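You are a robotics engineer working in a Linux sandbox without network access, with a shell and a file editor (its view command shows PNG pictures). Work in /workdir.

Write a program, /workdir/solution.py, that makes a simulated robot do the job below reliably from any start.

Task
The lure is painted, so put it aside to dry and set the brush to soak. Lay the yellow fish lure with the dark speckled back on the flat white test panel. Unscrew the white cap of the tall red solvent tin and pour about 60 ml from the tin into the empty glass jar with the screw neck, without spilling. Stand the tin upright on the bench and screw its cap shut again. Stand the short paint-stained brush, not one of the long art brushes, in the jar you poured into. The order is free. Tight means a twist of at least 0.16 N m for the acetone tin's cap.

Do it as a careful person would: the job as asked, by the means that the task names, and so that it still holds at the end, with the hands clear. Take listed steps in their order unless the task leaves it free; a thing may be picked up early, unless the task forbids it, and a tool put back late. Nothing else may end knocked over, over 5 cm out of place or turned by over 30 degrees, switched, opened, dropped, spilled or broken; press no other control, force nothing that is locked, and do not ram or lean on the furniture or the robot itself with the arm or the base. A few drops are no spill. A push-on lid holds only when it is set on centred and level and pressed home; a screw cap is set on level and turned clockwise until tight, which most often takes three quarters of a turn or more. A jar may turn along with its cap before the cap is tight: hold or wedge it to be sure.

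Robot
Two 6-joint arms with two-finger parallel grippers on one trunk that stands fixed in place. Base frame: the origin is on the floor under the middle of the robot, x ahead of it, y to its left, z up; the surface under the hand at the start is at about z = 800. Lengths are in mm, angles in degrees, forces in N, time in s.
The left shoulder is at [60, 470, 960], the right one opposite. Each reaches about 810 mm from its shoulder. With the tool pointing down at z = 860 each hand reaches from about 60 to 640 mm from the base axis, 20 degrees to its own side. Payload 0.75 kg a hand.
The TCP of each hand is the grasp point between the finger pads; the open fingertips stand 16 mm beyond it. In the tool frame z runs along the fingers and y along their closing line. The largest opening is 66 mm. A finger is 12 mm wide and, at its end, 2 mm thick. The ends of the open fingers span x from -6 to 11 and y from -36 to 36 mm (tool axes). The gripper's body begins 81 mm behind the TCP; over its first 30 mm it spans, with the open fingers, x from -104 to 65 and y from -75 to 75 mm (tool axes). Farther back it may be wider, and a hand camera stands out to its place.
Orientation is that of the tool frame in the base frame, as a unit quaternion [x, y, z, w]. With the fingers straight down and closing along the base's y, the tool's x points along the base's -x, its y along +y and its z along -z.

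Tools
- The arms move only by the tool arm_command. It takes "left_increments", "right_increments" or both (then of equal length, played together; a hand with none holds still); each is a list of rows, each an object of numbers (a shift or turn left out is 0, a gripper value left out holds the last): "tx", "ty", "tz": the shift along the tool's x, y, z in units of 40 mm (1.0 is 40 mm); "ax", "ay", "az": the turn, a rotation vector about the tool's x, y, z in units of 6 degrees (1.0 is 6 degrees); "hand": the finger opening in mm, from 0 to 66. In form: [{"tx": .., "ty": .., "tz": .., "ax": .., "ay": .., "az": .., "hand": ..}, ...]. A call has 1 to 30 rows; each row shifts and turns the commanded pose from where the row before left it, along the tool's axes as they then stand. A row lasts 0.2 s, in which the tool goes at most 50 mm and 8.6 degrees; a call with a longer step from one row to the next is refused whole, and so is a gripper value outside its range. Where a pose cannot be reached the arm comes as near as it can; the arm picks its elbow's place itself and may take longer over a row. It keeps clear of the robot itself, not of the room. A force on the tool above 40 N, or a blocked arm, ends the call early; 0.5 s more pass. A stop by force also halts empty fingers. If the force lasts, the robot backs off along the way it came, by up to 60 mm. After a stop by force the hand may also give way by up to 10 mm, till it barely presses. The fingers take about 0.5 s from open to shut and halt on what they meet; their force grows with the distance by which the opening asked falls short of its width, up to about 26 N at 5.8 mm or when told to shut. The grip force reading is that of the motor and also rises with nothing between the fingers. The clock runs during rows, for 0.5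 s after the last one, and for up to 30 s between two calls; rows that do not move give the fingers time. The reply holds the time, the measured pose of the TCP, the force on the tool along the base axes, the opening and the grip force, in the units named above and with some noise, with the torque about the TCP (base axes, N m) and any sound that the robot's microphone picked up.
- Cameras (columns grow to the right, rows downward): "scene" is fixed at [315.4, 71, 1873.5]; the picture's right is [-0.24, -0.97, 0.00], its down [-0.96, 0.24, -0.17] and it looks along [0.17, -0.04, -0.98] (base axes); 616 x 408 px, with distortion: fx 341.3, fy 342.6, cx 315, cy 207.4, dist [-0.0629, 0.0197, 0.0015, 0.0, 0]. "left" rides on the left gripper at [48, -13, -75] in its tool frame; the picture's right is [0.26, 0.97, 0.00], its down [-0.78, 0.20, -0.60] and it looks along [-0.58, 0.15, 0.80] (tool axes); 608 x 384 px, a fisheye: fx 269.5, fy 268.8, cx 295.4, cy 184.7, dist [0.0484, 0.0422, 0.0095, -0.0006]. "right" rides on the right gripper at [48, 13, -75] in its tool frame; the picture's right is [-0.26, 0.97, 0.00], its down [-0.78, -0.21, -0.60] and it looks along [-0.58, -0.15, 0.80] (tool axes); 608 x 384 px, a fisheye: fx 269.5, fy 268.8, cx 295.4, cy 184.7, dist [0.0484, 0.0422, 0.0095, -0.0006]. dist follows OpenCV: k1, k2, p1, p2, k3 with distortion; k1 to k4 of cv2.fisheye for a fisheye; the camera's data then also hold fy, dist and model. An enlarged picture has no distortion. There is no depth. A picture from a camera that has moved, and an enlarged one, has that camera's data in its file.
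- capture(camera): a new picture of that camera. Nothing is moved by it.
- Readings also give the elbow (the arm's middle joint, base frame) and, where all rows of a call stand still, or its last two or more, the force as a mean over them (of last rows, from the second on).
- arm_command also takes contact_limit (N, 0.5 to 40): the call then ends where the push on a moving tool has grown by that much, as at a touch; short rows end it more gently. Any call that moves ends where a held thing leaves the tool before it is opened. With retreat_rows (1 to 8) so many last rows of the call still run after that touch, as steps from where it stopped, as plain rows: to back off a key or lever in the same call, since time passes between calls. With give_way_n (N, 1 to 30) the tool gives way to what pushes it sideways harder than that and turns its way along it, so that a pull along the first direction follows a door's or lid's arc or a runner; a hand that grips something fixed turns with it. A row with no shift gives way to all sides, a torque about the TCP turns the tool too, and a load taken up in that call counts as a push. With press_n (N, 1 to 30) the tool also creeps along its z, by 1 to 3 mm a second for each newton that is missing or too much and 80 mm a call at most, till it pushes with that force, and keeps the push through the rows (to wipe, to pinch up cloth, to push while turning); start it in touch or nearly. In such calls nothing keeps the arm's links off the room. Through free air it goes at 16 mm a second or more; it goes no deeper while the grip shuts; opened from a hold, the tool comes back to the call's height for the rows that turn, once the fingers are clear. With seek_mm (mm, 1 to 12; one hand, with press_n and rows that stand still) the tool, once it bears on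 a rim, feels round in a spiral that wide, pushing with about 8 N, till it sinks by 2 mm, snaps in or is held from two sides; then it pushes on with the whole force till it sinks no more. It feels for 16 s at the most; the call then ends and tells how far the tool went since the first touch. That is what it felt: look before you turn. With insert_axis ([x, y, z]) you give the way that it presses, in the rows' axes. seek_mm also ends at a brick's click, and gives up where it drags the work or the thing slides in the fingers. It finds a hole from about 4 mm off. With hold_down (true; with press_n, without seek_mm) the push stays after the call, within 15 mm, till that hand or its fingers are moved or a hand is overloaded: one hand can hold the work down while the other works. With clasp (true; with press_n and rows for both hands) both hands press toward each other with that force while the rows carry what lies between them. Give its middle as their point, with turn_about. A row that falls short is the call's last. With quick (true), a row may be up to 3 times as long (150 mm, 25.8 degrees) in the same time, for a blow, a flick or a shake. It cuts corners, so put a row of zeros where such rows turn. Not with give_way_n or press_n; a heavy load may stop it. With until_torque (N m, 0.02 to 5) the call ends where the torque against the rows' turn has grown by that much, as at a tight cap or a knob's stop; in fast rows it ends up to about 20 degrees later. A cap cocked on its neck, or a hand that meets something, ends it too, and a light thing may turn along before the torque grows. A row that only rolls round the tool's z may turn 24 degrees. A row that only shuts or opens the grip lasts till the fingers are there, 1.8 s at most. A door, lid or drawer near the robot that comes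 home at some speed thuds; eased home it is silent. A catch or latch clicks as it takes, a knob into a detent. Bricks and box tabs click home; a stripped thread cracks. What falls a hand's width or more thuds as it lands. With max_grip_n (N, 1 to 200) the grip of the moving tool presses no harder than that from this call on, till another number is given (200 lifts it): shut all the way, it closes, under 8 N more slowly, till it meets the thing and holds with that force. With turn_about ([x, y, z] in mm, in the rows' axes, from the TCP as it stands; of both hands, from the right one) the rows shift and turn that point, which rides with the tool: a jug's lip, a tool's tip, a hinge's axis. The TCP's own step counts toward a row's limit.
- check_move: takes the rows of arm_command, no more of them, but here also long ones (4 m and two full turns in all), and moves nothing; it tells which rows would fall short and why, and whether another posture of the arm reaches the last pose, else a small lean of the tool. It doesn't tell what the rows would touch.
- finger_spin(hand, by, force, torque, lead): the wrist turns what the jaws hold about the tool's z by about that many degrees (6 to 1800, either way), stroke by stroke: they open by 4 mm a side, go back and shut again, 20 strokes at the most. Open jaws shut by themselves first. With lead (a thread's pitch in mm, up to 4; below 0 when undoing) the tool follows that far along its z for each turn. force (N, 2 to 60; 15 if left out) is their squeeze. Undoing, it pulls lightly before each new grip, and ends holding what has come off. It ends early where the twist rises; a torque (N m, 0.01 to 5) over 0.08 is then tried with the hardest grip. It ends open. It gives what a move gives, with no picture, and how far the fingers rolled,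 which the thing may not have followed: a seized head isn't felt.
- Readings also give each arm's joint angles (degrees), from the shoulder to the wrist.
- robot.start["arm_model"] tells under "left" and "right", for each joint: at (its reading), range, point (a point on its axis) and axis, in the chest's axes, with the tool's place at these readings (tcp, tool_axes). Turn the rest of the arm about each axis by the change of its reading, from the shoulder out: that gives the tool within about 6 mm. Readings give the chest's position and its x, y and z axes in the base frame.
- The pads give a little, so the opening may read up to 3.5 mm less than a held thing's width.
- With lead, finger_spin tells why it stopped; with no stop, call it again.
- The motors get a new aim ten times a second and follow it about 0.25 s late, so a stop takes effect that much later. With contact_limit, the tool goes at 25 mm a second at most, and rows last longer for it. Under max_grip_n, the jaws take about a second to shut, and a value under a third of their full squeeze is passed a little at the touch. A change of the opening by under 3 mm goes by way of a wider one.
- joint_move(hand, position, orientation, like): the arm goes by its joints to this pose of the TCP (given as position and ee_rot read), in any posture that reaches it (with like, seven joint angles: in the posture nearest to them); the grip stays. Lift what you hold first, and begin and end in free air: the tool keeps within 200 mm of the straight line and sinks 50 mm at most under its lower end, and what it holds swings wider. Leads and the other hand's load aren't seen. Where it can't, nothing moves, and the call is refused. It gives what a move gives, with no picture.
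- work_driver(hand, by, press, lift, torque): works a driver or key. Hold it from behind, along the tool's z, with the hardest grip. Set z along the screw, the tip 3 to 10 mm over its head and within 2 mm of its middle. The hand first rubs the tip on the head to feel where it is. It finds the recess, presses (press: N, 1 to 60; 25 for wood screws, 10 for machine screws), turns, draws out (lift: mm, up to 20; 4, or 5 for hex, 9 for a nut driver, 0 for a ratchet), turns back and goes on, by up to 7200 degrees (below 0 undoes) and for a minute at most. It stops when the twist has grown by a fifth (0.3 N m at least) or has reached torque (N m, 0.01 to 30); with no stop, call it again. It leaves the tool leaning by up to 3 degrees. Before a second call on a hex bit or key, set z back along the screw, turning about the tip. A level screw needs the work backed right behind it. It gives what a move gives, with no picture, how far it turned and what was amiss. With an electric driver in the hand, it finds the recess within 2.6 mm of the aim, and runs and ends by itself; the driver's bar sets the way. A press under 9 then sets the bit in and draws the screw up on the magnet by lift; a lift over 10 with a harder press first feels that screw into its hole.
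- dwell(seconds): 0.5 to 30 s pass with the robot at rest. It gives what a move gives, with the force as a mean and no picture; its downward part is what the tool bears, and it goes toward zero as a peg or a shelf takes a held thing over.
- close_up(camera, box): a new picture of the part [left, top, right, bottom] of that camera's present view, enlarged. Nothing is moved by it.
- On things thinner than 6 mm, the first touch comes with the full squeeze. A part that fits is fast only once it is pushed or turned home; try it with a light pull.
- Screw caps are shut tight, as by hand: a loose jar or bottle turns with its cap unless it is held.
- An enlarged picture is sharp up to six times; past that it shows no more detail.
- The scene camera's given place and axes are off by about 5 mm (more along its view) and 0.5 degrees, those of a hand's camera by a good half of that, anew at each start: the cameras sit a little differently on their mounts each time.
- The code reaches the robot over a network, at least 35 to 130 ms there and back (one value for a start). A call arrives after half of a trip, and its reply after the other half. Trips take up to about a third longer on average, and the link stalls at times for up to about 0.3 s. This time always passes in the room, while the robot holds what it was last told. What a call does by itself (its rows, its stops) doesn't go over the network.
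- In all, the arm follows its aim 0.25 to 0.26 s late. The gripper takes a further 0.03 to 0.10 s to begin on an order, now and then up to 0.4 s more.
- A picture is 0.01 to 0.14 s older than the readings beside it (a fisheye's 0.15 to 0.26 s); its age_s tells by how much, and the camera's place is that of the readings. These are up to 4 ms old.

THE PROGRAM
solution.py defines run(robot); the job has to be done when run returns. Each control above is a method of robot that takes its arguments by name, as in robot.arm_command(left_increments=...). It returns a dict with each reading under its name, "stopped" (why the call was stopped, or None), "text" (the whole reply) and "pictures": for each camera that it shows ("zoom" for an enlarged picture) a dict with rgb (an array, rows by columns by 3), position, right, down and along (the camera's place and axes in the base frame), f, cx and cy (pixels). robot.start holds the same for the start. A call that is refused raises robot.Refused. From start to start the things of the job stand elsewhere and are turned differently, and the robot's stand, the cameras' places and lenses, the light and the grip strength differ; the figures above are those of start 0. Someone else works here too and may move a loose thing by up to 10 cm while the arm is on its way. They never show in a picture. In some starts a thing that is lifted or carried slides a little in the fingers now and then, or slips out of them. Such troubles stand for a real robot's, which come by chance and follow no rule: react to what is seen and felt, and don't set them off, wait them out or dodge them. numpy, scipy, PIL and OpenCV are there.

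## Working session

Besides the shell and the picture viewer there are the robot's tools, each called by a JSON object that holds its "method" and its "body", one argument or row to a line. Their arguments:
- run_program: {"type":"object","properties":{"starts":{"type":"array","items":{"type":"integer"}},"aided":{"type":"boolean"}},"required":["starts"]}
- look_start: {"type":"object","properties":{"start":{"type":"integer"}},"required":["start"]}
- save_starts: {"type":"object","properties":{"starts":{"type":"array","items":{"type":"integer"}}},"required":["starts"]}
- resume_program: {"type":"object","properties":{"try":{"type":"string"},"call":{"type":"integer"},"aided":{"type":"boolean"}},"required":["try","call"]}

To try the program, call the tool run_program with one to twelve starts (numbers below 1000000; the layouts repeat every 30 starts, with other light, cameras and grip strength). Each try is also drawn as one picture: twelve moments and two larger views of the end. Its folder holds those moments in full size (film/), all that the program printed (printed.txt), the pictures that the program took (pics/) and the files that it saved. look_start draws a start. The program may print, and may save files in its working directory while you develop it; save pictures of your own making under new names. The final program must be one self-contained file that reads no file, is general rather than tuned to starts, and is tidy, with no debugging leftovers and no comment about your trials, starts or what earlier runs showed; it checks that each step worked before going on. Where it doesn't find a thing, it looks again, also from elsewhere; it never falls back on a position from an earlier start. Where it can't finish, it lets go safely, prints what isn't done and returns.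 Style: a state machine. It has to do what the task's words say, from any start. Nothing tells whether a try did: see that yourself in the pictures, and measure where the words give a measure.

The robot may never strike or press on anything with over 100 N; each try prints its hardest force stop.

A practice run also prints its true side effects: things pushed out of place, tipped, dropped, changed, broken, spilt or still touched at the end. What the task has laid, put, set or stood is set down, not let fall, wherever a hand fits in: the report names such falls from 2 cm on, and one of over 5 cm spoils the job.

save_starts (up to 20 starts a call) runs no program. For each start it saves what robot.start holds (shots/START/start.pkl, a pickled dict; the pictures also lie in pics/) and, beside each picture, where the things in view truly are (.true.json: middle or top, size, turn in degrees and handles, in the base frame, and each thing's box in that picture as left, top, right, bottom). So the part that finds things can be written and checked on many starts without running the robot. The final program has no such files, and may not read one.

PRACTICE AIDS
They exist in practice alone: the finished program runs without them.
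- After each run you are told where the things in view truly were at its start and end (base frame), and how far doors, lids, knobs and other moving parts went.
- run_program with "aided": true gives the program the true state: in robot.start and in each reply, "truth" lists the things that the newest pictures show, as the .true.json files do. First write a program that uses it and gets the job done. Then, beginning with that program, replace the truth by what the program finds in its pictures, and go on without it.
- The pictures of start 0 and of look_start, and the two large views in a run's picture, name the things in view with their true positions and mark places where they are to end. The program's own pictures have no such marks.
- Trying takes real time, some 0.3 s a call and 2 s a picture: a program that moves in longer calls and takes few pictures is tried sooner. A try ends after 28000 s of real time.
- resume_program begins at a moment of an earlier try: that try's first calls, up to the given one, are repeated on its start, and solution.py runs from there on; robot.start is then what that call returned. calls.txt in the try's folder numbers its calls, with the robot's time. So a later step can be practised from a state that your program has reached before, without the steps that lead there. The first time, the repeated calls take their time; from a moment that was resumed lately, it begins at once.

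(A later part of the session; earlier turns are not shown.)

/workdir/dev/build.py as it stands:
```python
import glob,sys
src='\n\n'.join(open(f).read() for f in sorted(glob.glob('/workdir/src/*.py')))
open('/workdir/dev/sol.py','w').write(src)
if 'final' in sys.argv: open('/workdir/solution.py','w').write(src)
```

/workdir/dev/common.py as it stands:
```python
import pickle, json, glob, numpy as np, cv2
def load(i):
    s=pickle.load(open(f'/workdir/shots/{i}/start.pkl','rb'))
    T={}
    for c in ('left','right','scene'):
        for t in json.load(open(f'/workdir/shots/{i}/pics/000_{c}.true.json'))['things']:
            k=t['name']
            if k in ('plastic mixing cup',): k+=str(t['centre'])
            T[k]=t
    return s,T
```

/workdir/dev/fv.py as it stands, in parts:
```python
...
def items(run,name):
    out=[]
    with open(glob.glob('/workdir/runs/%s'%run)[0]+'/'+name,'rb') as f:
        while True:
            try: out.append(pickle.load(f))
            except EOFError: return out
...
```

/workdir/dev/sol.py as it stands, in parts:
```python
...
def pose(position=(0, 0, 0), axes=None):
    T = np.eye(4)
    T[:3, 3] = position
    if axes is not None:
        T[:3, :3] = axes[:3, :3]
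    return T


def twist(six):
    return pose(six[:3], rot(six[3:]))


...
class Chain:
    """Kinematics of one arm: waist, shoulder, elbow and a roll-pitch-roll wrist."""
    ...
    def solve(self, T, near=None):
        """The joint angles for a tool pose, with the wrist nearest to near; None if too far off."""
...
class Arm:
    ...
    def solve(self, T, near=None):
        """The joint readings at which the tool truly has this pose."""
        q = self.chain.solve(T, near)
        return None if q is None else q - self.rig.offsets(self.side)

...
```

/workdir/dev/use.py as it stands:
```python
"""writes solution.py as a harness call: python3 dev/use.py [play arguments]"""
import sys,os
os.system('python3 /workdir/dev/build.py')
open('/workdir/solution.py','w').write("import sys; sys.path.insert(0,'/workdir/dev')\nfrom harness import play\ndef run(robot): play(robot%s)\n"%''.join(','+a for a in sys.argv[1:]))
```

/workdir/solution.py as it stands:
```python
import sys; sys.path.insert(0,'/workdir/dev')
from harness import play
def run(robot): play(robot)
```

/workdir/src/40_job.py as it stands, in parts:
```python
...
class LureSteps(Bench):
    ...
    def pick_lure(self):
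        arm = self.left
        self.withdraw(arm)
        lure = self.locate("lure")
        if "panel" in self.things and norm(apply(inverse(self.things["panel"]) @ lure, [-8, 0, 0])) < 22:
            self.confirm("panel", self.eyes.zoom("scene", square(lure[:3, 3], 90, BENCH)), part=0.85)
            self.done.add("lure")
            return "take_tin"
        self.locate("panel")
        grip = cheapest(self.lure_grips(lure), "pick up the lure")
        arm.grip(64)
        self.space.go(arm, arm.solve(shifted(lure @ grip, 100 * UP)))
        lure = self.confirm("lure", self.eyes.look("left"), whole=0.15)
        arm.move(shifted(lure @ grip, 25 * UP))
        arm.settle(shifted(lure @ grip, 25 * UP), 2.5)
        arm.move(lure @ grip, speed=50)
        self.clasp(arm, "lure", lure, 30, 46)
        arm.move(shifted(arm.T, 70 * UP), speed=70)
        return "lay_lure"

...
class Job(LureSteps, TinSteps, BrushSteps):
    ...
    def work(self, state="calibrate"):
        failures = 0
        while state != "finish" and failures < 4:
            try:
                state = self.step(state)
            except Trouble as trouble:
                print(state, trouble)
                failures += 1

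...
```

View /workdir/view/m.png

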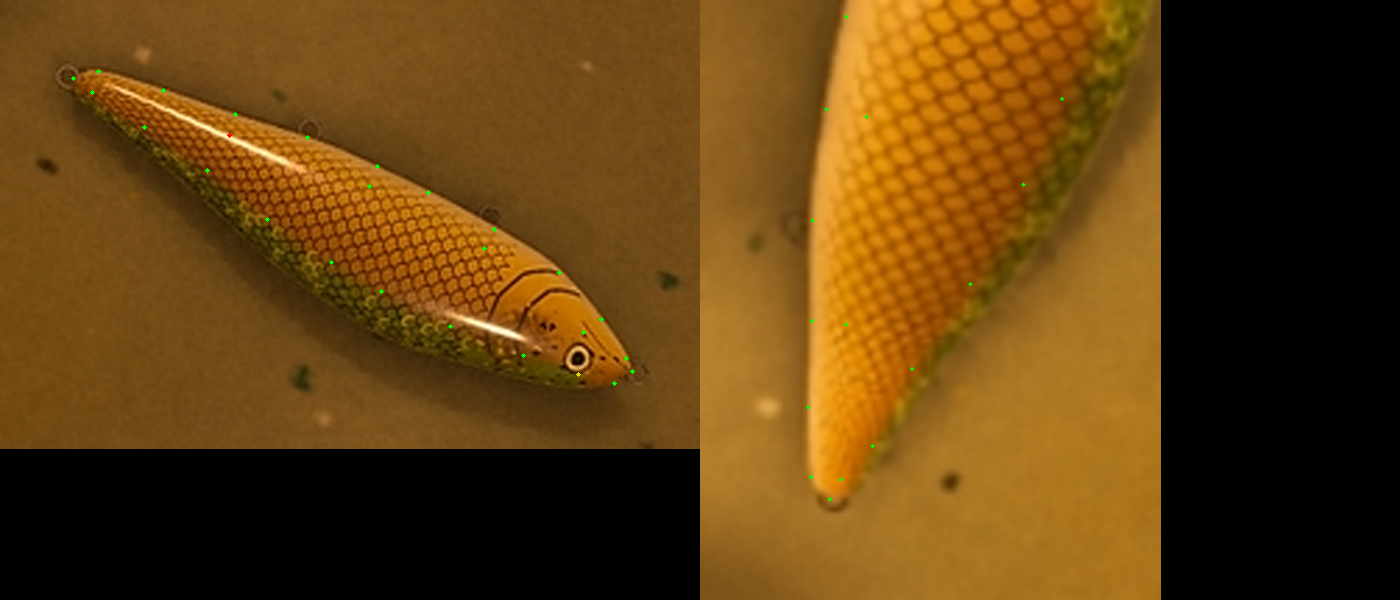

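```bash
cd /workdir && sed -i 's/lure = self.confirm("lure", self.eyes.look("left"), whole=0.15)/lure = self.confirm("lure", self.eyes.look("left"), part=0.8)/' src/40_job.py && sed -i 's/failures < 4/failures < 2/' src/40_job.py && python3 dev/use.py "'014_start17/s037_pick_lure'"
```

```text
(no output)
```

{"method": "resume_program", "body": {
  "try": "014_start17",
  "call": 37,
  "aided": true
}}

```text
start 17: the program ran to its end; ended at 382 s after 166 calls; force stops 0; side effects: none; picture: runs/015_start17/film.png
truly, at the start (base frame, mm): yellow zander lure middle [511.0, 289.0, 810.0], turned -95.0 degrees; white test panel middle [676.0, 282.0, 802.0], turned -21.0 degrees; acetone tin middle [373.0, 134.0, 886.0], turned -12.0 degrees; waste paint jar middle [431.0, -133.0, 850.0], turned -85.0 degrees; painting bench top top [745.0, 300.0, 800.0], turned -90.0 degrees; stained paint brush middle [391.0, -34.0, 803.0], turned -33.0 degrees; acetone tin's cap middle [373.0, 134.0, 965.0], turned -12.0 degrees; china pot of red paint middle [590.0, -40.0, 815.0], turned -90.0 degrees; plastic mixing cup middle [585.0, 65.0, 821.0], turned -90.0 degrees
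truly, at the end (base frame, mm): yellow zander lure middle [679.0, 280.0, 814.0], turned -20.0 degrees; white test panel middle [675.0, 279.0, 802.0], turned -21.0 degrees; acetone tin middle [377.0, 128.0, 886.0], turned -18.0 degrees; waste paint jar middle [431.0, -133.0, 850.0], turned -85.0 degrees; painting bench top top [745.0, 300.0, 800.0], turned -90.0 degrees; stained paint brush middle [433.0, -134.0, 863.0], turned -179.0 degrees
```

```bash
cd /workdir && cut -c1-200 runs/015_start17/out.txt | head -120
```

```text
STATE pick_lure call 37 t 73.1 cpu 1
    search lure ['0.73'] [507.3 288.8] -96 err [-3.7 -0.2]
    search panel ['0.98', '0.98', '0.98', '0.98'] [671. 281.] 159 err [-5. -1.]
  40 75 pick_lure/grip l p[ 226.7  558.2 1110. ] e4.0 q[-28 -31 109   0 101 -91] w66.0 F4 M-0.02/-0.02 
  41 78 pick_lure/go l p[509.2 305.2 917.1] e2.1 q[ 10  26  85  25  68 -94] w66.0 F18 M-0.16/-0.03 
  42 look pick_lure left marks 62
    fit pick_lure/confirm 0.11 0.93 [509.1 291.  800. ] d [-2.4  1.6  0.   0.   0.  -1.3]
  43 80 pick_lure/move l p[512.2 308.5 842.1] e1.6 q[  10   33   88   28   60 -100] w66.0 F6 M-0.13/-0.07 
  44 81 pick_lure/move l p[513.2 308.4 818.9] e1.1 q[  10   35   89   29   57 -102] w66.0 F10 M-0.20/-0.08 
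  45 83 pick_lure/clasp/grip l p[511.8 308.8 818.7] e1.9 q[  10   35   89   29   57 -102] w39.0 F11 M-0.20/-0.06 lure[511,290,810,-96,1] 
  46 85 pick_lure/move l p[511.2 310.8 887. ] e2.7 q[ 10  29  86  26  66 -97] w39.0 F11 M0.12/-0.01 lure[511,291,878,-96,2]e[2,-2,0] 
STATE lay_lure call 46 t 84.9 cpu 2
  47 88 lay_lure/go l p[660.8 285.3 889.9] e2.9 q[16 44 57  2 53 -4] w39.0 F27 M-0.04/-0.05 lure[682,277,881,-20,1]e[5,-1,0] 
  48 look lay_lure left marks 31
    fit lay_lure/confirm 0.00 0.80 [667.4 283.4 800. ] d [ 4.2 -1.   0.   0.   0.  -0.1]
  49 90 lay_lure/move l p[658.  288.4 835.6] e2.4 q[16 47 63  3 45 -5] w39.0 F8 M-0.02/-0.07 lure[680,281,828,-20,1]e[5,0,1] 
  50 91 lay_lure/move l p[658.1 288.9 821.9] e1.6 q[16 48 64  3 43 -5] w39.0 F12 M-0.01/-0.04 lure[680,282,814,-20,1]e[5,0,1] 
  51 93 lay_lure/release/grip l p[658.4 289.6 822.1] e2.3 q[16 48 64  2 42 -5] w58.0 F7 M-0.01/-0.03 lure[680,280,814,-20,2]e[5,-3,1] panel[675,279,802,-21,0] 
  52 95 lay_lure/move l p[658.7 290.9 894.4] e3.9 q[16 43 59  2 53 -4] w58.0 F9 M0.01/-0.07 lure[679,280,814,-20,2] 
STATE pick_lure call 52 t 95.0 cpu 2
  53 99 park/go l p[ 228.7  559.9 1108.9] e1.7 q[-28 -31 109   0 101  -4] w58.0 F14 M0.01/-0.04 
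    search lure ['0.75', '0.02'] [676.1 280.2] -20 err [-2.9  0.2]
    fit pick_lure/confirm 0.72 1.00 [672.  278.6 800. ] d [-6.   2.9  0.   0.   0.  -0.5]
STATE take_tin call 55 t 99.2 cpu 2
    search jar ['0.89', '0.00', '0.00', '0.00'] [ 427.3 -132.7] 0 err [-3.7  0.3]
    search tin ['0.95', '0.20'] [369.2 133.4] 0 err [-3.8 -0.6]
  58 101 take_tin/grip r p[ 226.5 -560.1 1109.2] e3.7 q[-28 -31 109   0 101  92] w66.0 F4 M0.02/-0.03 
  59 107 take_tin/go r p[327.7  56.8 883.9] e3.1 q[ 63  37 110  -1 -50   1] w66.0 F7 M0.03/-0.03 
  60 look take_tin/tin_from_side right marks 0
    fit take_tin/tin_from_side 0.79 1.00 [371. 137. 800.] d [4. 0. 0. 0. 0. 0.]
  61 109 take_tin/move r p[346.1  91.1 886.9] e2.3 q[ 63  41 100   0 -44   1] w66.0 F15 M-0.03/0.04 
  62 110 take_tin/settle r p[347.6  92.  884.5] e1.4 q[ 63  42  99   0 -44   2] w66.0 F15 M0.01/0.06 
  63 112 take_tin/move r p[370.2 135.2 884.5] e0.5 q[ 63  48  85   0 -36   2] w66.0 F18 M0.04/-0.05 
  64 114 take_tin/clasp/grip r p[371.5 135.1 884.4] e1.5 q[ 63  48  85   1 -36   2] w47.6 F13 M0.01/0.02 tin[372,132,886,-13,0] cap[372,132,966,-13,0] 
  65 115 take_tin/move r p[373.5 136.7 884.5] e6.7 q[ 63  49  84   1 -37   2] w47.6 F17 M0.04/0.04 tin[374,134,886,-13,1]e[2,-3,0] cap[375,132,966,-13,1] 
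STATE uncap call 65 t 114.8 cpu 3
  66 116 uncap/grip_cap/grip l p[ 226.1  560.4 1107.5] e4.6 q[-28 -31 110  -1 101  -4] w50.0 F5 M-0.04/0.04 cap[375,133,966,-13,1] 
  67 123 grip_cap/go l p[ 381.4  155.  1028.4] e22.6 q[  44   18   72    0   89 -161] w50.0 F21 M0.04/0.06 tin[374,135,886,-13,1]e[2,-2,0] 
  68 124 grip_cap/go l p[ 371.5  134.3 1021. ] e1.8 q[  47   20   71    0   88 -166] w50.0 F22 M0.04/0.05 
  69 look uncap/grip_cap/cap_top left marks 27
    fit uncap/grip_cap/cap_top 0.96 1.00 [372.9 131.4 980.4] d [ 0.6 -3.7  3.2  0.   0.   0. ]
  70 126 grip_cap/move l p[372.  131.5 982.3] e1.4 q[  48   21   76    0   82 -166] w50.0 F8 M-0.06/0.05 tin[375,135,886,-13,1]e[3,-2,0] 
  71 look uncap/grip_cap/cap_top left marks 30
    fit uncap/grip_cap/cap_top 0.84 0.99 [372.2 132.2 976.6] d [-0.7  0.7 -3.8  0.   0.   0. ]
  72 127 grip_cap/settle l p[372.4 132.4 975.6] e0.2 q[  47   21   77    0   81 -166] w50.0 F9 M-0.08/0.05 
  73 128 grip_cap/clasp/grip l p[372.3 132.  975.1] e0.5 q[  47   21   77    0   81 -166] w29.4 F15 M-0.09/0.06 cap[375,134,966,-13,1] 
  74 129 uncap/move l p[372.3 132.1 975.3] e0.4 q[  47   21   77    0   81 -165] w29.4 F19 M-0.26/0.21 
  75 136 uncap/roll l p[372.5 133.4 977.7] e2.0 q[47 21 76  0 82 84] w29.4 F5 M-0.08/0.07 cap[377,135,969,-123,1]e[4,2,-1] 
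  76 139 uncap/roll l p[372.8 133.3 978.5] e1.5 q[ 47  22  76   0  83 167] w29.4 F17 M-0.06/-0.07 cap[376,135,970,-40,1]e[3,1,0] 
  77 141 uncap/grip_cap/grip l p[372.5 133.7 978.7] e1.8 q[ 47  22  76   0  83 167] w50.4 F7 M0.04/-0.02 
  78 144 uncap/grip_cap/roll l p[373.7 132.1 978.8] e1.4 q[  47   22   76    0   82 -165] w50.4 F17 M0.00/-0.04 
  79 145 uncap/grip_cap l p[373.7 132.1 978.9] e1.4 q[  47   22   76    0   82 -165] w50.4 F10 M0.00/-0.02 
  80 look uncap/grip_cap/cap_top left marks 21
    fit uncap/grip_cap/cap_top 0.98 1.00 [372.9 134.1 979.1] d [ 0.2 -1.5  2.1  0.   0.   0. ]
  81 146 grip_cap/settle l p[371.2 134.2 980.4] e2.9 q[  47   20   78    0   81 -167] w50.4 F22 M0.05/0.00 
  82 148 grip_cap/settle l p[371.4 134.2 977.1] e1.8 q[  47   21   78   -1   81 -166] w50.4 F21 M-0.08/0.01 
  83 148 grip_cap/settle l p[373.2 134.9 977.2] e1.0 q[  47   21   77    0   81 -166] w50.4 F18 M0.02/-0.03 
  84 149 grip_cap/settle l p[374.5 134.1 978. ] e1.6 q[  47   21   77   -1   81 -166] w50.4 F3 M-0.02/0.02 
  85 151 grip_cap/clasp/grip l p[374.4 133.5 977.9] e1.7 q[  47   21   77    0   81 -166] w29.4 F12 M-0.03/0.07 cap[377,136,970,-40,1] 
  86 152 uncap/move l p[374.9 133.1 977.9] e0.8 q[  47   21   77   -1   81 -166] w29.4 F22 M-0.04/0.06 tin[376,135,886,-13,1]e[2,-3,0] cap[377,135,970,-40,1]e[4,1,0] 
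  87 158 uncap/roll l p[374.3 131.4 980.3] e2.6 q[47 21 76  0 82 83] w29.3 F11 M-0.05/0.04 tin[378,134,887,-13,2]e[2,-3,1] cap[380,133,972,-150,2]e[5,0,0] 
  88 161 uncap/roll l p[375.3 131.4 981.1] e2.5 q[ 47  21  76  -1  82 166] w29.3 F18 M0.03/-0.09 tin[377,134,886,-13,1]e[2,-3,0] cap[379,134,973,-67,2]e[5,1,0] 
  89 162 uncap/move l p[375.1 131.2 989.9] e3.2 q[ 47  21  74  -1  84 167] w29.3 F18 M-0.02/-0.03 cap[378,134,982,-67,2]e[4,2,0] 
  90 164 uncap/move l p[ 375.1  130.9 1029. ] e0.9 q[ 47  21  67  -1  91 167] w29.3 F22 M-0.01/-0.07 cap[378,133,1021,-67,2]e[4,1,0] 
STATE pour call 90 t 163.5 cpu 4
  91 169 park/go l p[ 228.8  559.  1110.3] e1.6 q[-28 -31 109   0 101 166] w29.3 F11 M-0.02/-0.04 cap[230,559,1102,7,1]e[3,1,0] 
    search jar ['0.86', '0.00', '0.00', '0.00'] [ 427.3 -132.7] 0 err [-3.7  0.3]
  93 174 pour/carry r p[353.8 -67.3 915.6] e1.3 q[ 58  23 131  11 -58  -2] w47.5 F7 M-0.01/-0.03 tin[354,-69,918,-27,2]e[2,-2,1] cap[229,559,1101,7,1]e[3,1,0] 
  94 181 pour/go l p[ 479.8  267.8 1011.9] e222.9 q[  7  18  87  49  78 -18] w29.3 F18 M-0.13/-0.05 tin[354,-69,917,-27,2]e[1,-2,0] cap[485,263,1007,165,49]e[4,1,1] 
  95 185 pour/go l p[483.1  72.1 904.4] e1.3 q[  26   44   76   74   66 -113] w29.3 F22 M-0.33/-0.06 tin[355,-69,917,-27,2]e[2,-2,1] cap[486,66,903,65,65]e[4,2,1] 
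    fit pour/confirm 0.84 1.00 [ 427.5 -132.7  800. ] d [0.2 0.  0.  0.  0.  0. ]
  97 188 tip/move r p[377.6 -88.3 909.6] e0.8 q[ 48  25 132  -7 -62  51] w47.5 F7 M-0.27/-0.11 tin[378,-91,911,-20,46]e[1,-2,-1] cap[487,65,903,65,65]e[4,2,0] 
  98 look pour/tip right marks 0
  99 look pour/tip left marks 0
    fit pour/tip/__init__ 0.51 0.94 [ 426.8 -132.5  802.1] d [0.  0.7 2.1 0.  0.  0. ]
  101 192 tip/move r p[371.  -82.3 909. ] e1.2 q[ 49  26 132  -7 -64  58] w47.5 F10 M-0.23/0.14 tin[372,-85,911,-17,54]e[1,-2,0] cap[487,65,903,64,65]e[4,2,0] 
    GAUGE [0.0, 0.88] tilt 52.8
  103 195 tip/move r p[368.  -78.6 912.1] e0.9 q[ 49  26 132  -7 -65  66] w47.5 F8 M-0.17/0.10 tin[369,-81,914,-11,61]e[1,-1,0] 
    GAUGE [0.0, 0.89] tilt 60.6
  105 198 tip/move r p[366.3 -76.8 913.1] e1.4 q[ 50  26 131  -7 -65  70] w47.5 F7 M-0.17/0.08 tin[367,-79,914,-8,65]e[0,-1,-1] cap[487,64,903,64,65]e[4,2,0] 
    GAUGE [0.0, 0.89] tilt 64.7
  107 200 tip/move r p[365.  -74.9 921.1] e5.2 q[ 50  25 131  -7 -66  74] w47.5 F15 M-0.11/0.15 tin[366,-78,922,-2,69]e[1,-2,-1] cap[488,64,903,65,65]e[5,2,0] 
    GAUGE [0.0, 0.89] tilt 68.8
  109 203 tip/move r p[363.5 -73.2 924. ] e5.7 q[ 50  25 131  -7 -66  78] w47.5 F11 M-0.13/-0.02 tin[365,-76,925,5,74]e[1,-2,-1] cap[488,64,902,65,65]e[5,2,0] 
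    GAUGE [0.0, 0.89] tilt 72.9
  111 206 tip/move r p[362.6 -72.5 926.5] e5.2 q[ 50  25 131  -8 -66  82] w47.4 F14 M-0.14/0.07 tin[364,-76,928,13,78]e[1,-2,0] 
    GAUGE [0.0, 0.85] tilt 76.9
  113 208 tip/move r p[362.8 -73.1 929.6] e4.5 q[ 50  25 132  -7 -66  86] w47.4 F17 M-0.07/0.07 tin[364,-76,930,22,81]e[1,-2,-1] 
    GAUGE [0.0, 0.84] tilt 80.7
  115 211 tip/move r p[361.8 -72.8 933.7] e5.3 q[ 50  24 132  -8 -67  91] w47.4 F18 M-0.11/-0.07 tin[363,-76,934,35,86]e[0,-2,-1] 
    GAUGE [11.63, 0.73] tilt 84.8
  117 214 tip/move r p[362.1 -74.6 934.9] e3.4 q[ 50  24 132  -8 -67  94] w47.4 F16 M-0.09/-0.10 tin[363,-78,936,46,88]e[0,-2,0] 
    GAUGE [34.2, 0.67] tilt 87.8
  119 216 tip/move r p[362.3 -75.3 935.6] e3.0 q[ 50  24 132  -8 -67  95] w47.4 F15 M-0.05/-0.15 tin[364,-78,937,50,90]e[1,-1,0] 
    GAUGE [49.71, 0.62] tilt 89.1
  121 218 tip/move r p[362.8 -75.8 936.1] e3.1 q[ 50  24 132  -8 -67  95] w47.4 F12 M-0.06/-0.10 
    GAUGE [60.29, 0.59] tilt 89.1
  123 222 tip/move r p[365.2 -77.3 915.9] e0.8 q[ 50  26 132  -7 -65  75] w47.4 F11 M-0.05/0.06 tin[366,-80,917,-3,70]e[0,-2,-1] cap[488,63,901,65,65]e[4,2,-1] 
    GAUGE [57.82, 0.52] tilt 69.3
  125 225 pour/move r p[355.3 -64.6 919.7] e6.1 q[ 58  23 131  11 -58  -2] w47.4 F14 M-0.03/0.05 tin[355,-66,922,-26,1]e[1,-2,1] 
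  126 231 park/go l p[ 229.   559.7 1109.7] e1.1 q[ -28  -31  109    0  101 -113] w29.4 F13 M0.02/0.02 tin[355,-65,924,-26,1]e[1,-2,0] cap[232,558,1102,89,1]e[2,0,1] 
  127 235 stand_tin/carry r p[369.7 134.7 905.2] e3.3 q[ 63  45  86   0 -35   2] w47.4 F18 M0.05/-0.11 tin[370,132,907,-12,1]e[2,-3,0] cap[231,558,1101,89,1]e[3,0,0] 
  128 236 stand_tin/settle r p[370.7 133.9 902.2] e0.9 q[ 63  46  86   1 -35   2] w47.4 F5 M0.02/0.10 tin[371,131,904,-12,2]e[2,-3,0] 
  129 238 stand_tin/move r p[370.9 134.5 884.3] e7.0 q[ 63  48  85   1 -37   2] w47.4 F18 M0.04/0.02 tin[372,132,886,-12,1]e[3,-3,0] 
STATE seat_cap call 129 t 237.5 cpu 7
  130 244 seat_cap/go l p[ 359.8  149.7 1023.4] e1.7 q[ 47  16  76   0  87 165] w29.4 F19 M-0.03/0.03 tin[372,133,886,-12,1]e[2,-3,0] cap[363,152,1015,-68,1]e[4,1,0] 
  131 look seat_cap left marks 24
    fit seat_cap 0.83 0.99 [ 359.4  151.2 1024.7] d [ 0.   0.8  0.2 -0.   0.7  0. ]
    fit seat_cap 0.60 0.99 [369.7 132.2 799.6] d [-0.3 -3.5 -0.3  0.   0.   0. ]
  132 246 seat_cap/move l p[369.1 129.9 994.7] e1.4 q[ 48  20  75   0  84 166] w29.4 F10 M-0.01/0.01 cap[372,132,987,-67,1]e[4,1,1] 
  133 247 seat_cap/settle l p[369.9 131.4 995.3] e1.5 q[ 47  20  74   0  84 166] w29.4 F21 M0.06/-0.01 cap[373,134,987,-67,0]e[4,1,0] 
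  134 248 seat_cap/settle l p[370.7 131.2 992.6] e1.9 q[ 48  21  74   0  84 166] w29.4 F12 M-0.05/0.00 cap[374,134,985,-67,1]e[4,2,1] 
  135 249 seat_cap/settle l p[371.1 130.3 996.9] e2.6 q[ 48  20  75   0  84 166] w29.4 F23 M-0.02/0.01 cap[374,132,989,-67,1]e[4,1,1] 
  136 250 seat_cap/settle l p[368.4 131.  992. ] e3.1 q[ 48  21  75   0  84 166] w29.4 F21 M-0.05/0.07 cap[371,134,984,-67,1]e[4,2,0] 
  137 258 seat_cap l p[370.6 128.9 979.3] e15.1 q[ 48  21  77   0  81 167] w29.3 F5 M-0.01/0.03 tin[373,133,886,-13,1]e[2,-3,0] cap[374,131,972,-66,7]e[5,1,1] {'stopped': 'stopped in row 10 (left hand
STATE tighten call 137 t 257.9 cpu 8
  138 264 tighten/roll l p[372.7 130.  979.9] e4.7 q[ 47  21  77   0  81 -11] w29.3 F19 M0.11/0.03 tin[376,131,887,-13,2]e[2,-3,1] cap[378,129,973,117,6]e[4,0,2] 
  139 270 tighten/roll l p[372.5 128.1 977.6] e2.6 q[  47   21   77    0   80 -165] w29.3 F4 M0.04/-0.12 tin[374,131,886,-13,1]e[1,-4,0] cap[375,130,970,-37,1]e[4,1,1] 
  140 271 tighten/grip_cap/grip l p[372.4 128.5 975.4] e1.7 q[  47   21   78    0   79 -166] w50.3 F12 M0.03/-0.01 
  141 275 tighten/grip_cap/roll l p[371.8 128.8 975.2] e1.1 q[ 48  21  78   0  80 165] w50.3 F8 M0.00/-0.01 
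```

```bash
cd /workdir && cut -c1-230 runs/015_start17/out.txt | tail -n +121; grep stopped runs/015_start17/out.txt | sed 's/.*{/{/'
```

```text
  142 276 tighten/grip_cap l p[371.7 128.9 975.1] e1.1 q[ 48  21  78   0  80 165] w50.3 F7 M-0.04/-0.01 
  143 look tighten/grip_cap/cap_top left marks 17
    fit tighten/grip_cap/cap_top 0.76 0.97 [371.4 129.2 980.6] d [-0.2 -3.8  3.8  0.   0.   0. ]
  144 277 grip_cap/settle l p[372.  128.8 984.6] e5.1 q[ 47  21  76   0  82 167] w50.3 F20 M-0.04/0.00 
  145 278 grip_cap/settle l p[371.2 129.1 979.4] e0.4 q[ 48  21  76   0  82 166] w50.3 F7 M0.03/-0.02 
  146 280 grip_cap/clasp/grip l p[370.4 129.3 978.6] e1.4 q[ 48  22  76   0  82 166] w29.1 F9 M-0.02/-0.04 tin[374,132,886,-13,1]e[2,-3,0] cap[374,130,970,-37,1] 
  147 281 tighten/move l p[370.4 129.3 978.5] e1.9 q[ 48  22  76   0  82 166] w29.1 F8 M0.07/0.03 
  148 287 tighten/roll l p[369.8 130.1 976.7] e3.6 q[ 48  22  76   0  82 -12] w29.1 F15 M0.10/0.02 tin[373,132,886,-13,1]e[2,-3,0] cap[374,131,968,145,0]e[5,1,-1] 
  149 293 tighten/roll l p[370.3 129.5 974.8] e1.6 q[  48   22   77   -1   81 -166] w29.1 F24 M0.06/-0.05 tin[374,131,886,-13,1]e[2,-4,0] cap[374,130,966,-8,1]e[3,0,-1] 
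  150 295 tighten/grip_cap/grip l p[370.  129.8 975.1] e2.0 q[  48   22   77   -1   82 -166] w50.2 F6 M-0.02/0.00 cap[374,130,967,-8,1] 
  151 299 tighten/grip_cap/roll l p[369.1 129.9 969.2] e4.2 q[ 48  22  77   0  82 165] w50.2 F8 M0.00/0.02 
  152 300 tighten/grip_cap l p[369.1 129.9 969.1] e4.3 q[ 48  22  77   0  82 165] w50.2 F7 M-0.04/0.03 
  153 look tighten/grip_cap/cap_top left marks 15
    fit tighten/grip_cap/cap_top 0.62 0.96 [371.5 129.4 977.4] d [ 0.7 -3.4  0.5  0.   0.   0. ]
  154 301 grip_cap/settle l p[374.1 128.6 981.1] e5.4 q[ 47  20  77   0  80 166] w50.2 F15 M-0.06/0.03 
  155 302 grip_cap/settle l p[370.8 129.4 974.3] e2.2 q[ 48  22  77   0  82 166] w50.2 F20 M0.00/0.05 
  156 303 grip_cap/settle l p[371.9 129.2 977.8] e1.4 q[ 48  21  77   0  81 166] w50.2 F20 M0.01/0.03 
  157 304 grip_cap/settle l p[370.4 129.2 975.8] e1.4 q[ 48  21  77   0  81 166] w50.2 F22 M-0.05/0.02 
  158 305 grip_cap/clasp/grip l p[370.4 129.4 975.8] e1.3 q[ 48  21  77   0  81 166] w29.3 F18 M0.01/0.01 
  159 306 tighten/move l p[370.3 129.5 975.8] e2.0 q[ 48  21  78   0  80 166] w29.3 F23 M-0.03/-0.04 
  160 310 tighten/roll l p[368.3 129.8 975.2] e5.3 q[47 20 78  1 80 96] w29.3 F8 M-0.33/0.23 tin[373,130,886,-15,1]e[1,-5,0] cap[372,130,966,-78,1]e[3,1,-1] {'stopped': 'stopped in row 13 (left hand): the torque grew by the amount
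  161 311 tighten/grip_cap/grip l p[368.6 129.8 975.3] e0.4 q[47 20 78  1 80 98] w50.3 F9 M0.00/0.07 cap[372,131,966,-78,1] 
  162 312 tighten/grip_cap/roll l p[368.5 129.9 975.3] e0.3 q[47 20 78  1 80 97] w50.3 F5 M0.04/0.07 
  163 312 tighten/grip_cap l p[368.5 129.9 975.4] e0.4 q[47 20 78  1 80 97] w50.3 F5 M0.05/0.04 
  164 look tighten/grip_cap/cap_top left marks 53
    fit tighten/grip_cap/cap_top 0.77 0.98 [368.  129.1 977.1] d [-1.2 -4.6  0.3  0.   0.   0. ]
  165 314 grip_cap/settle l p[367.2 131.3 978.8] e3.6 q[48 20 77  0 82 96] w50.3 F22 M0.01/0.07 
  166 315 grip_cap/settle l p[369.  128.6 976.2] e1.1 q[48 21 77  0 81 97] w50.3 F8 M-0.04/0.06 
  167 316 grip_cap/settle l p[367.8 129.6 976.2] e0.6 q[48 20 78  0 80 96] w50.3 F21 M0.04/0.09 
  168 317 grip_cap/clasp/grip l p[367.7 129.6 976.3] e0.7 q[48 20 78  0 80 96] w29.3 F12 M0.06/-0.06 tin[373,131,886,-15,1]e[1,-4,0] 
  169 318 tighten/move l p[367.5 129.7 976.3] e2.0 q[48 20 78 -1 80 97] w29.3 F23 M0.03/-0.03 
  170 320 tighten/roll l p[366.2 128.9 976.6] e3.2 q[48 20 78  0 80 94] w29.3 F8 M-0.13/-0.01 tin[372,130,886,-18,1]e[1,-5,0] cap[371,130,966,-81,1]e[4,2,-2] {'stopped': 'stopped in row 4 (left hand): the torque grew by the amount
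  171 322 tighten/release/grip l p[366.  129.2 976.8] e0.9 q[48 20 78 -1 80 94] w50.3 F6 M-0.01/-0.01 
  172 324 tighten/move l p[ 364.9  129.8 1028.8] e2.4 q[48 19 70 -1 89 93] w50.3 F10 M0.04/0.00 
  173 328 park/go l p[ 226.   560.  1109.7] e3.9 q[-30 -31 109   1 101  91] w50.3 F14 M0.00/0.00 
  174 328 tighten/park/go/jump l p[ 228.   559.7 1109.7] e2.0 q[-28 -31 109   0 101  93] w50.3 F14 M-0.05/-0.02 tin[372,129,886,-18,1]e[1,-6,0] 
  175 329 park/go l p[ 228.4  559.8 1109.9] e1.6 q[-28 -31 109   0 101  93] w50.3 F13 M-0.07/-0.01 
  176 330 leave_tin/move r p[374.7 133.8 886.2] e2.7 q[ 63  48  85   2 -38  -2] w46.8 F11 M-0.08/0.07 tin[374,129,888,-18,2]e[1,-5,0] cap[371,130,967,-82,2] 
  177 331 leave_tin/release/grip r p[374.9 134.  888.7] e4.9 q[ 63  48  85   2 -38  -2] w65.7 F10 M-0.04/0.07 tin[377,128,886,-18,0]e[4,-6,-4] cap[377,128,965,-82,0] 
  178 332 tighten/leave_tin/grip r p[374.8 134.4 889.2] e5.2 q[ 63  48  85   2 -38  -2] w65.7 F11 M-0.04/0.08 
  179 334 leave_tin/move r p[339.2  62.5 896.4] e7.8 q[ 63  38 107   3 -51  -3] w65.7 F17 M-0.05/0.05 
  180 340 park/go r p[ 221.9 -562.8 1110.5] e8.6 q[-31 -32 110   1 100  -6] w65.7 F10 M-0.04/-0.05 
STATE pick_brush call 180 t 340.2 cpu 9
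    search jar ['0.88', '0.00', '0.00', '0.00'] [ 427.5 -132.7] 0 err [-3.5  0.3]
    search brush ['0.90', '0.12', '0.02', '0.01'] [387.9 -33.2] -33 err [-3.1  0.8]
  183 342 pick_brush/grip r p[ 221.3 -562.7 1110.5] e9.1 q[-31 -32 110   1 100  -6] w29.7 F9 M-0.04/0.04 
  184 348 pick_brush/go r p[349.4  -7.1 896.1] e10.9 q[ 70  47  54 -34  86 109] w29.7 F24 M-0.02/-0.06 
  185 look pick_brush right marks 27
    fit pick_brush/confirm 0.56 0.92 [389.8 -35.9 800. ] d [ 3.  -1.3  0.   0.   0.   0.3]
  186 350 pick_brush/move r p[353.4 -11.9 839.5] e11.1 q[ 69  51  59 -35  79 113] w29.7 F7 M-0.05/-0.22 
  187 351 pick_brush/settle r p[351.2  -9.1 829.7] e2.0 q[ 69  52  58 -34  78 112] w29.7 F23 M-0.07/-0.07 
  188 352 pick_brush/settle r p[348.3 -12.3 827.2] e3.1 q[ 70  52  58 -34  79 112] w29.7 F2 M-0.05/0.19 
  189 353 pick_brush/settle r p[348.6  -4.9 833.5] e6.6 q[ 70  52  57 -34  79 112] w29.7 F11 M-0.05/-0.18 
  190 354 pick_brush/settle r p[348.9 -12.9 827.5] e3.2 q[ 69  52  59 -34  78 113] w29.7 F28 M-0.06/-0.25 
  191 355 pick_brush/move r p[349.7 -14.1 817.4] e7.2 q[ 69  52  59 -34  78 114] w30.7 F15 M-0.03/-0.31 
  192 356 pick_brush/clasp/grip r p[350.5 -13.1 817.6] e7.0 q[ 70  52  60 -35  77 114] w2.8 F14 M-0.04/-0.20 brush[391,-35,803,-32,4] 
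  193 359 pick_brush/move r p[350.8 -15.4 888. ] e2.4 q[ 69  47  57 -34  84 109] w2.8 F8 M-0.06/0.16 brush[391,-37,873,-32,4]e[1,1,-1] 
STATE soak_brush call 193 t 358.8 cpu 10
  194 365 soak_brush/go r p[ 413.  -127.1 1038.4] e13.6 q[ 59   5 106 -62  44 -79] w2.8 F16 M-0.02/-0.35 brush[432,-117,998,94,89]e[5,2,4] 
  195 367 soak_brush/go r p[ 410.7 -136.4 1039.4] e12.9 q[ 58   2 109 -64  40 -93] w2.8 F16 M-0.01/-0.31 brush[431,-132,998,-1,92]e[4,3,3] 
  196 look soak_brush right marks 160
  197 close_up  brush[431,-132,998,0,92]e[4,2,3]
  198 369 soak_brush/settle r p[ 413.5 -134.  1026.8] e0.7 q[ 57   4 109 -62  39 -93] w2.8 F15 M-0.05/-0.07 brush[432,-129,985,162,90]e[4,3,4] 
  199 372 soak_brush/move r p[ 415.2 -138.2  909.3] e5.1 q[ 57  16 118 -88  34 -60] w2.8 F6 M0.00/-0.40 brush[434,-134,867,-176,89]e[4,3,3] 
  200 374 soak_brush/grip r p[ 415.2 -138.3  909.2] e5.3 q[ 57  16 118 -89  34 -60] w17.8 F1 M-0.01/0.09 brush[433,-134,863,72,90]e[3,3,-1] 
  201 377 soak_brush/move r p[ 383.7 -139.8  991.7] e1.1 q[ 61   4 116 -70  40 -81] w17.8 F9 M-0.03/-0.09 brush[433,-134,863,-179,90] 
  202 382 park/go r p[ 223.6 -562.  1114. ] e7.7 q[-31 -32 109   2 100 -84] w17.8 F9 M-0.02/-0.06 
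END {'brush', 'lure', 'pour', 'cap'} call 203
{'stopped': 'stopped in row 10 (left hand): it sank and bears again, or is held from two sides; the commanded pose is now the measured one'}
{'stopped': 'stopped in row 13 (left hand): the torque grew by the amount asked; the commanded pose is now the measured one'}
{'stopped': 'stopped in row 4 (left hand): the torque grew by the amount asked; the commanded pose is now the measured one'}
```

View /workdir/runs/015_start17/film.png

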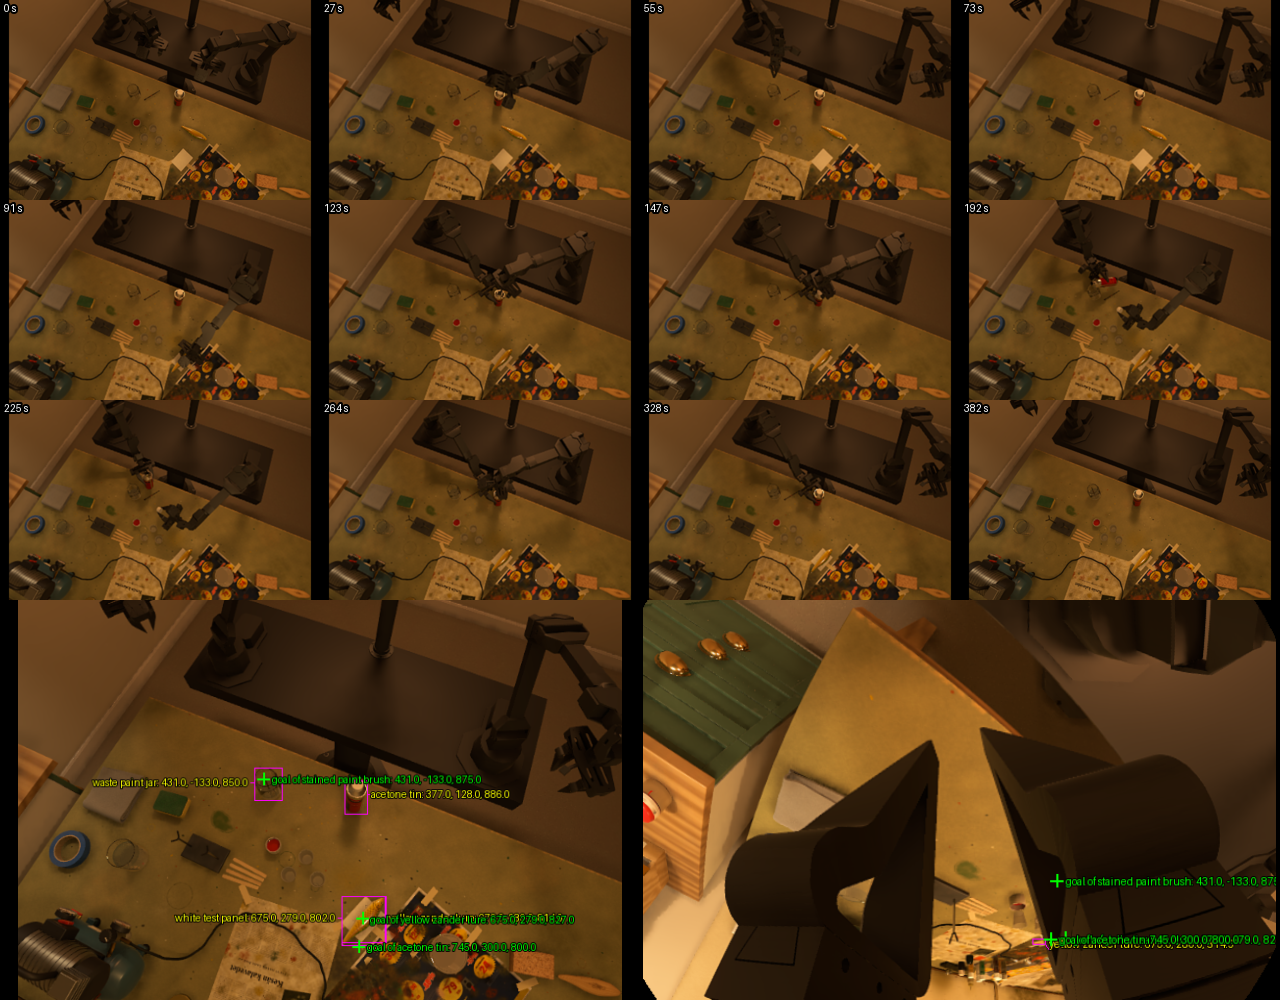

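```bash
cd /workdir
cat > dev/fric3.py <<'EOF'
import sys; sys.path.insert(0,'/workdir/dev')
from fv import *
import common
np.set_printoptions(precision=2,suppress=True,linewidth=200)
def series(runs,side):
    s,_=common.load(17); ch=Chain(s['arm_model'][side],np.array(s['chest position'])); C=None; out=[]
    L={}
    for run in runs:
        for it in items(run,'log.pkl'): L[it[3]]=it
    for i in sorted(L):
        n,k,r,i=L[i]
        if 't' not in r: continue
        R=pose(r[side+'_position'],Rotation.from_quat(r[side+'_ee_rot']).as_matrix())
        if n=='joint_move' and k['hand']==side: C=pose(k['position'],Rotation.from_quat(k['orientation']).as_matrix())
        elif side+'_increments' in k and C is not None:
            for row in k[side+'_increments']: C=C@twist(np.array([row.get(a,0) for a in('tx','ty','tz','ax','ay','az')])*[40,40,40,6,6,6])
        elif not r['stopped']: continue
        if r['stopped']: C=R
        if C is None: continue
        q=np.delete(np.array(r[side+'_joint angles']),2); out.append((i,ch.solve(C,q),q,ch.solve(R,q)))
    return out
if __name__=='__main__':
    for i,c,q,q2 in series(['014_start17','015_start17'],'left'):
        if 68<=i<=74 or 78<=i<=86 or 130<=i<=136 or 141<=i<=146 or 150<=i<=158: print(i,'cmd',c[:3],'q',q[:3],'ik',q2[:3],'err',(q2-c))
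EOF
python3 dev/fric3.py; python3 dev/build.py final
```

```text
68 cmd [47.17 19.58 69.31] q [47.1 19.6 70.7] ik [47.15 19.71 70.54] err [-0.01  0.13  1.23  0.11 -0.08  0.19]
70 cmd [47.48 20.72 76.06] q [47.5 20.7 76.4] ik [47.43 20.69 76.45] err [-0.05 -0.03  0.39 -0.13 -0.24 -0.06]
72 cmd [46.73 20.95 77.04] q [47.1 21.1 77.2] ik [47.08 21.05 77.19] err [ 0.35  0.1   0.15 -0.32 -0.05 -0.12]
73 cmd [46.73 20.95 77.04] q [47.1 21.1 77.3] ik [47.1  21.18 77.08] err [ 0.37  0.23  0.04 -0.26  0.02 -0.  ]
74 cmd [46.64 21.18 75.57] q [47.  21.3 76.9] ik [47.04 21.3  76.87] err [ 0.4   0.11  1.3  -0.39 -0.7  -0.41]
78 cmd [46.63 21.09 75.06] q [46.8 21.6 75.8] ik [46.74 21.5  75.88] err [ 0.11  0.42  0.82 -0.01 -0.34  0.63]
79 cmd [46.63 21.09 75.06] q [46.7 21.6 75.8] ik [46.74 21.5  75.86] err [ 0.11  0.41  0.8  -0.01 -0.32  0.27]
81 cmd [47.33 17.85 77.68] q [47.1 20.1 77.7] ik [47.18 20.15 77.65] err [-0.15  2.3  -0.03  0.3   0.24  0.21]
82 cmd [46.91 20.71 76.21] q [47.2 20.7 77.5] ik [47.23 20.72 77.42] err [ 0.32  0.01  1.22 -0.35 -0.36 -0.14]
83 cmd [46.49 20.71 76.03] q [46.8 20.8 77.2] ik [46.72 20.87 77.18] err [ 0.23  0.16  1.14 -0.2   0.14  0.14]
84 cmd [46.93 19.23 76.73] q [46.9 20.8 77.1] ik [46.95 20.84 77.04] err [ 0.02  1.62  0.31 -0.11  0.28 -0.3 ]
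85 cmd [46.93 19.23 76.73] q [47.  20.8 77.1] ik [46.97 20.88 77.01] err [ 0.04  1.65  0.28 -0.02  0.22 -0.08]
86 cmd [46.97 20.78 75.76] q [47.  21.  76.8] ik [47.   21.05 76.74] err [ 0.03  0.28  0.98  0.13  0.13 -0.17]
130 cmd [47.12 15.68 75.22] q [46.9 15.6 76.2] ik [46.94 15.54 76.32] err [-0.18 -0.14  1.1   0.03  0.22 -0.57]
132 cmd [47.74 20.28 74.66] q [47.8 20.3 74.7] ik [47.77 20.22 74.82] err [ 0.04 -0.06  0.16  0.02 -0.02  0.1 ]
133 cmd [47.02 20.48 73.32] q [47.3 20.5 74.3] ik [47.3  20.47 74.31] err [ 0.28 -0.    0.99 -0.08 -0.15  0.42]
134 cmd [47.64 20.48 74.21] q [47.5 20.8 74.3] ik [47.48 20.78 74.34] err [-0.16  0.31  0.13  0.32  0.66 -0.31]
135 cmd [47.64 17.86 74.74] q [47.6 20.1 74.6] ik [47.57 20.06 74.65] err [-0.08  2.19 -0.09 -0.25  0.2  -0.26]
136 cmd [47.42 20.56 73.96] q [47.6 20.7 74.6] ik [47.62 20.72 74.56] err [ 0.2   0.16  0.6  -0.37  0.09  0.07]
141 cmd [47.55 20.87 77.43] q [47.5 20.7 77.8] ik [47.44 20.72 77.79] err [-0.1  -0.15  0.36  0.   -0.68 -0.79]
142 cmd [47.55 20.87 77.43] q [47.5 20.7 77.8] ik [47.45 20.69 77.85] err [-0.1  -0.18  0.42 -0.   -0.71 -0.44]
144 cmd [47.4  21.44 74.89] q [47.4 20.7 76. ] ik [47.4  20.71 76.  ] err [ 0.01 -0.73  1.1   0.09 -0.98 -0.21]
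145 cmd [47.71 21.91 76.25] q [47.6 21.4 75.9] ik [47.62 21.46 75.85] err [-0.1  -0.45 -0.4   0.01 -0.5   0.3 ]
146 cmd [47.71 21.91 76.25] q [47.6 21.5 76. ] ik [47.64 21.5  75.94] err [-0.07 -0.41 -0.3   0.08 -0.42 -0.04]
150 cmd [47.82 22.38 76.71] q [47.7 21.5 76.6] ik [47.8  21.47 76.66] err [-0.02 -0.91 -0.05 -0.25 -0.74  0.58]
151 cmd [47.82 22.38 76.71] q [47.8 22.1 76.9] ik [47.71 22.1  76.82] err [-0.11 -0.28  0.11  0.13 -0.7  -0.78]
152 cmd [47.82 22.38 76.71] q [47.8 22.1 76.9] ik [47.71 22.1  76.84] err [-0.11 -0.28  0.13  0.13 -0.72 -0.43]
154 cmd [47.09 19.18 76.04] q [47.3 20.5 76.9] ik [47.32 20.56 76.89] err [ 0.23  1.38  0.85 -0.16 -1.01 -0.44]
155 cmd [47.66 22.2  75.41] q [47.5 21.6 76.6] ik [47.5  21.59 76.59] err [-0.17 -0.61  1.17 -0.02 -1.33  0.17]
156 cmd [47.66 19.5  76.42] q [47.6 21.2 76.6] ik [47.56 21.15 76.61] err [-0.1   1.65  0.19  0.06 -0.63  0.07]
157 cmd [47.39 19.5  76.87] q [47.6 21.  77.3] ik [47.59 21.03 77.17] err [ 0.2   1.53  0.3  -0.37 -0.92  0.  ]
158 cmd [47.39 19.5  76.87] q [47.5 20.9 77.3] ik [47.49 20.88 77.41] err [ 0.1   1.38  0.54 -0.18 -1.18 -0.13]
```

{"method": "run_program", "body": {
  "starts": [3]
}}

```text
start 3: the program ran to its end; ended at 318 s after 163 calls; force stops 0; side effects: acetone is still touched; picture: runs/016_start3/film.png
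truly, at the start (base frame, mm): yellow zander lure middle [411.0, 269.0, 810.0], turned 12.0 degrees; white test panel middle [595.0, 168.0, 802.0], turned -91.0 degrees; acetone tin middle [291.0, 18.0, 886.0], turned 179.0 degrees; waste paint jar middle [335.0, -92.0, 850.0], turned -98.0 degrees; painting bench top top [695.0, 250.0, 800.0], turned -90.0 degrees; stained paint brush middle [328.0, -247.0, 803.0], turned 149.0 degrees; acetone tin's cap middle [291.0, 18.0, 965.0], turned 179.0 degrees; china pot of red paint middle [540.0, -90.0, 815.0], turned -90.0 degrees; plastic mixing cup middle [535.0, 15.0, 821.0], turned -90.0 degrees; plastic mixing cup middle [580.0, 70.0, 821.0], turned -90.0 degrees; plastic mixing cup middle [600.0, -10.0, 821.0], turned -90.0 degrees
truly, at the end (base frame, mm): yellow zander lure middle [602.0, 162.0, 814.0], turned -56.0 degrees; white test panel middle [595.0, 168.0, 802.0], turned -91.0 degrees; acetone tin middle [310.0, 185.0, 887.0], turned -158.0 degrees; waste paint jar middle [335.0, -93.0, 850.0], turned -96.0 degrees; painting bench top top [695.0, 250.0, 800.0], turned -90.0 degrees; stained paint brush middle [328.0, -247.0, 803.0], turned 149.0 degrees; acetone tin's cap middle [327.0, 220.0, 959.0], turned -122.0 degrees; plastic mixing cup middle [535.0, 15.0, 821.0], turned -90.0 degrees; plastic mixing cup middle [580.0, 70.0, 821.0], turned -90.0 degrees; plastic mixing cup middle [600.0, -10.0, 821.0], turned -90.0 degrees; china pot of red paint middle [540.0, -90.0, 815.0], turned -90.0 degrees; rinsing tub's lid middle [623.0, 451.0, 887.0], turned -90.0 degrees; rinsing tub middle [623.0, 451.0, 843.0], turned -90.0 degrees
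tighten the left hand has not got the cap
tighten the left hand has not got the cap
```

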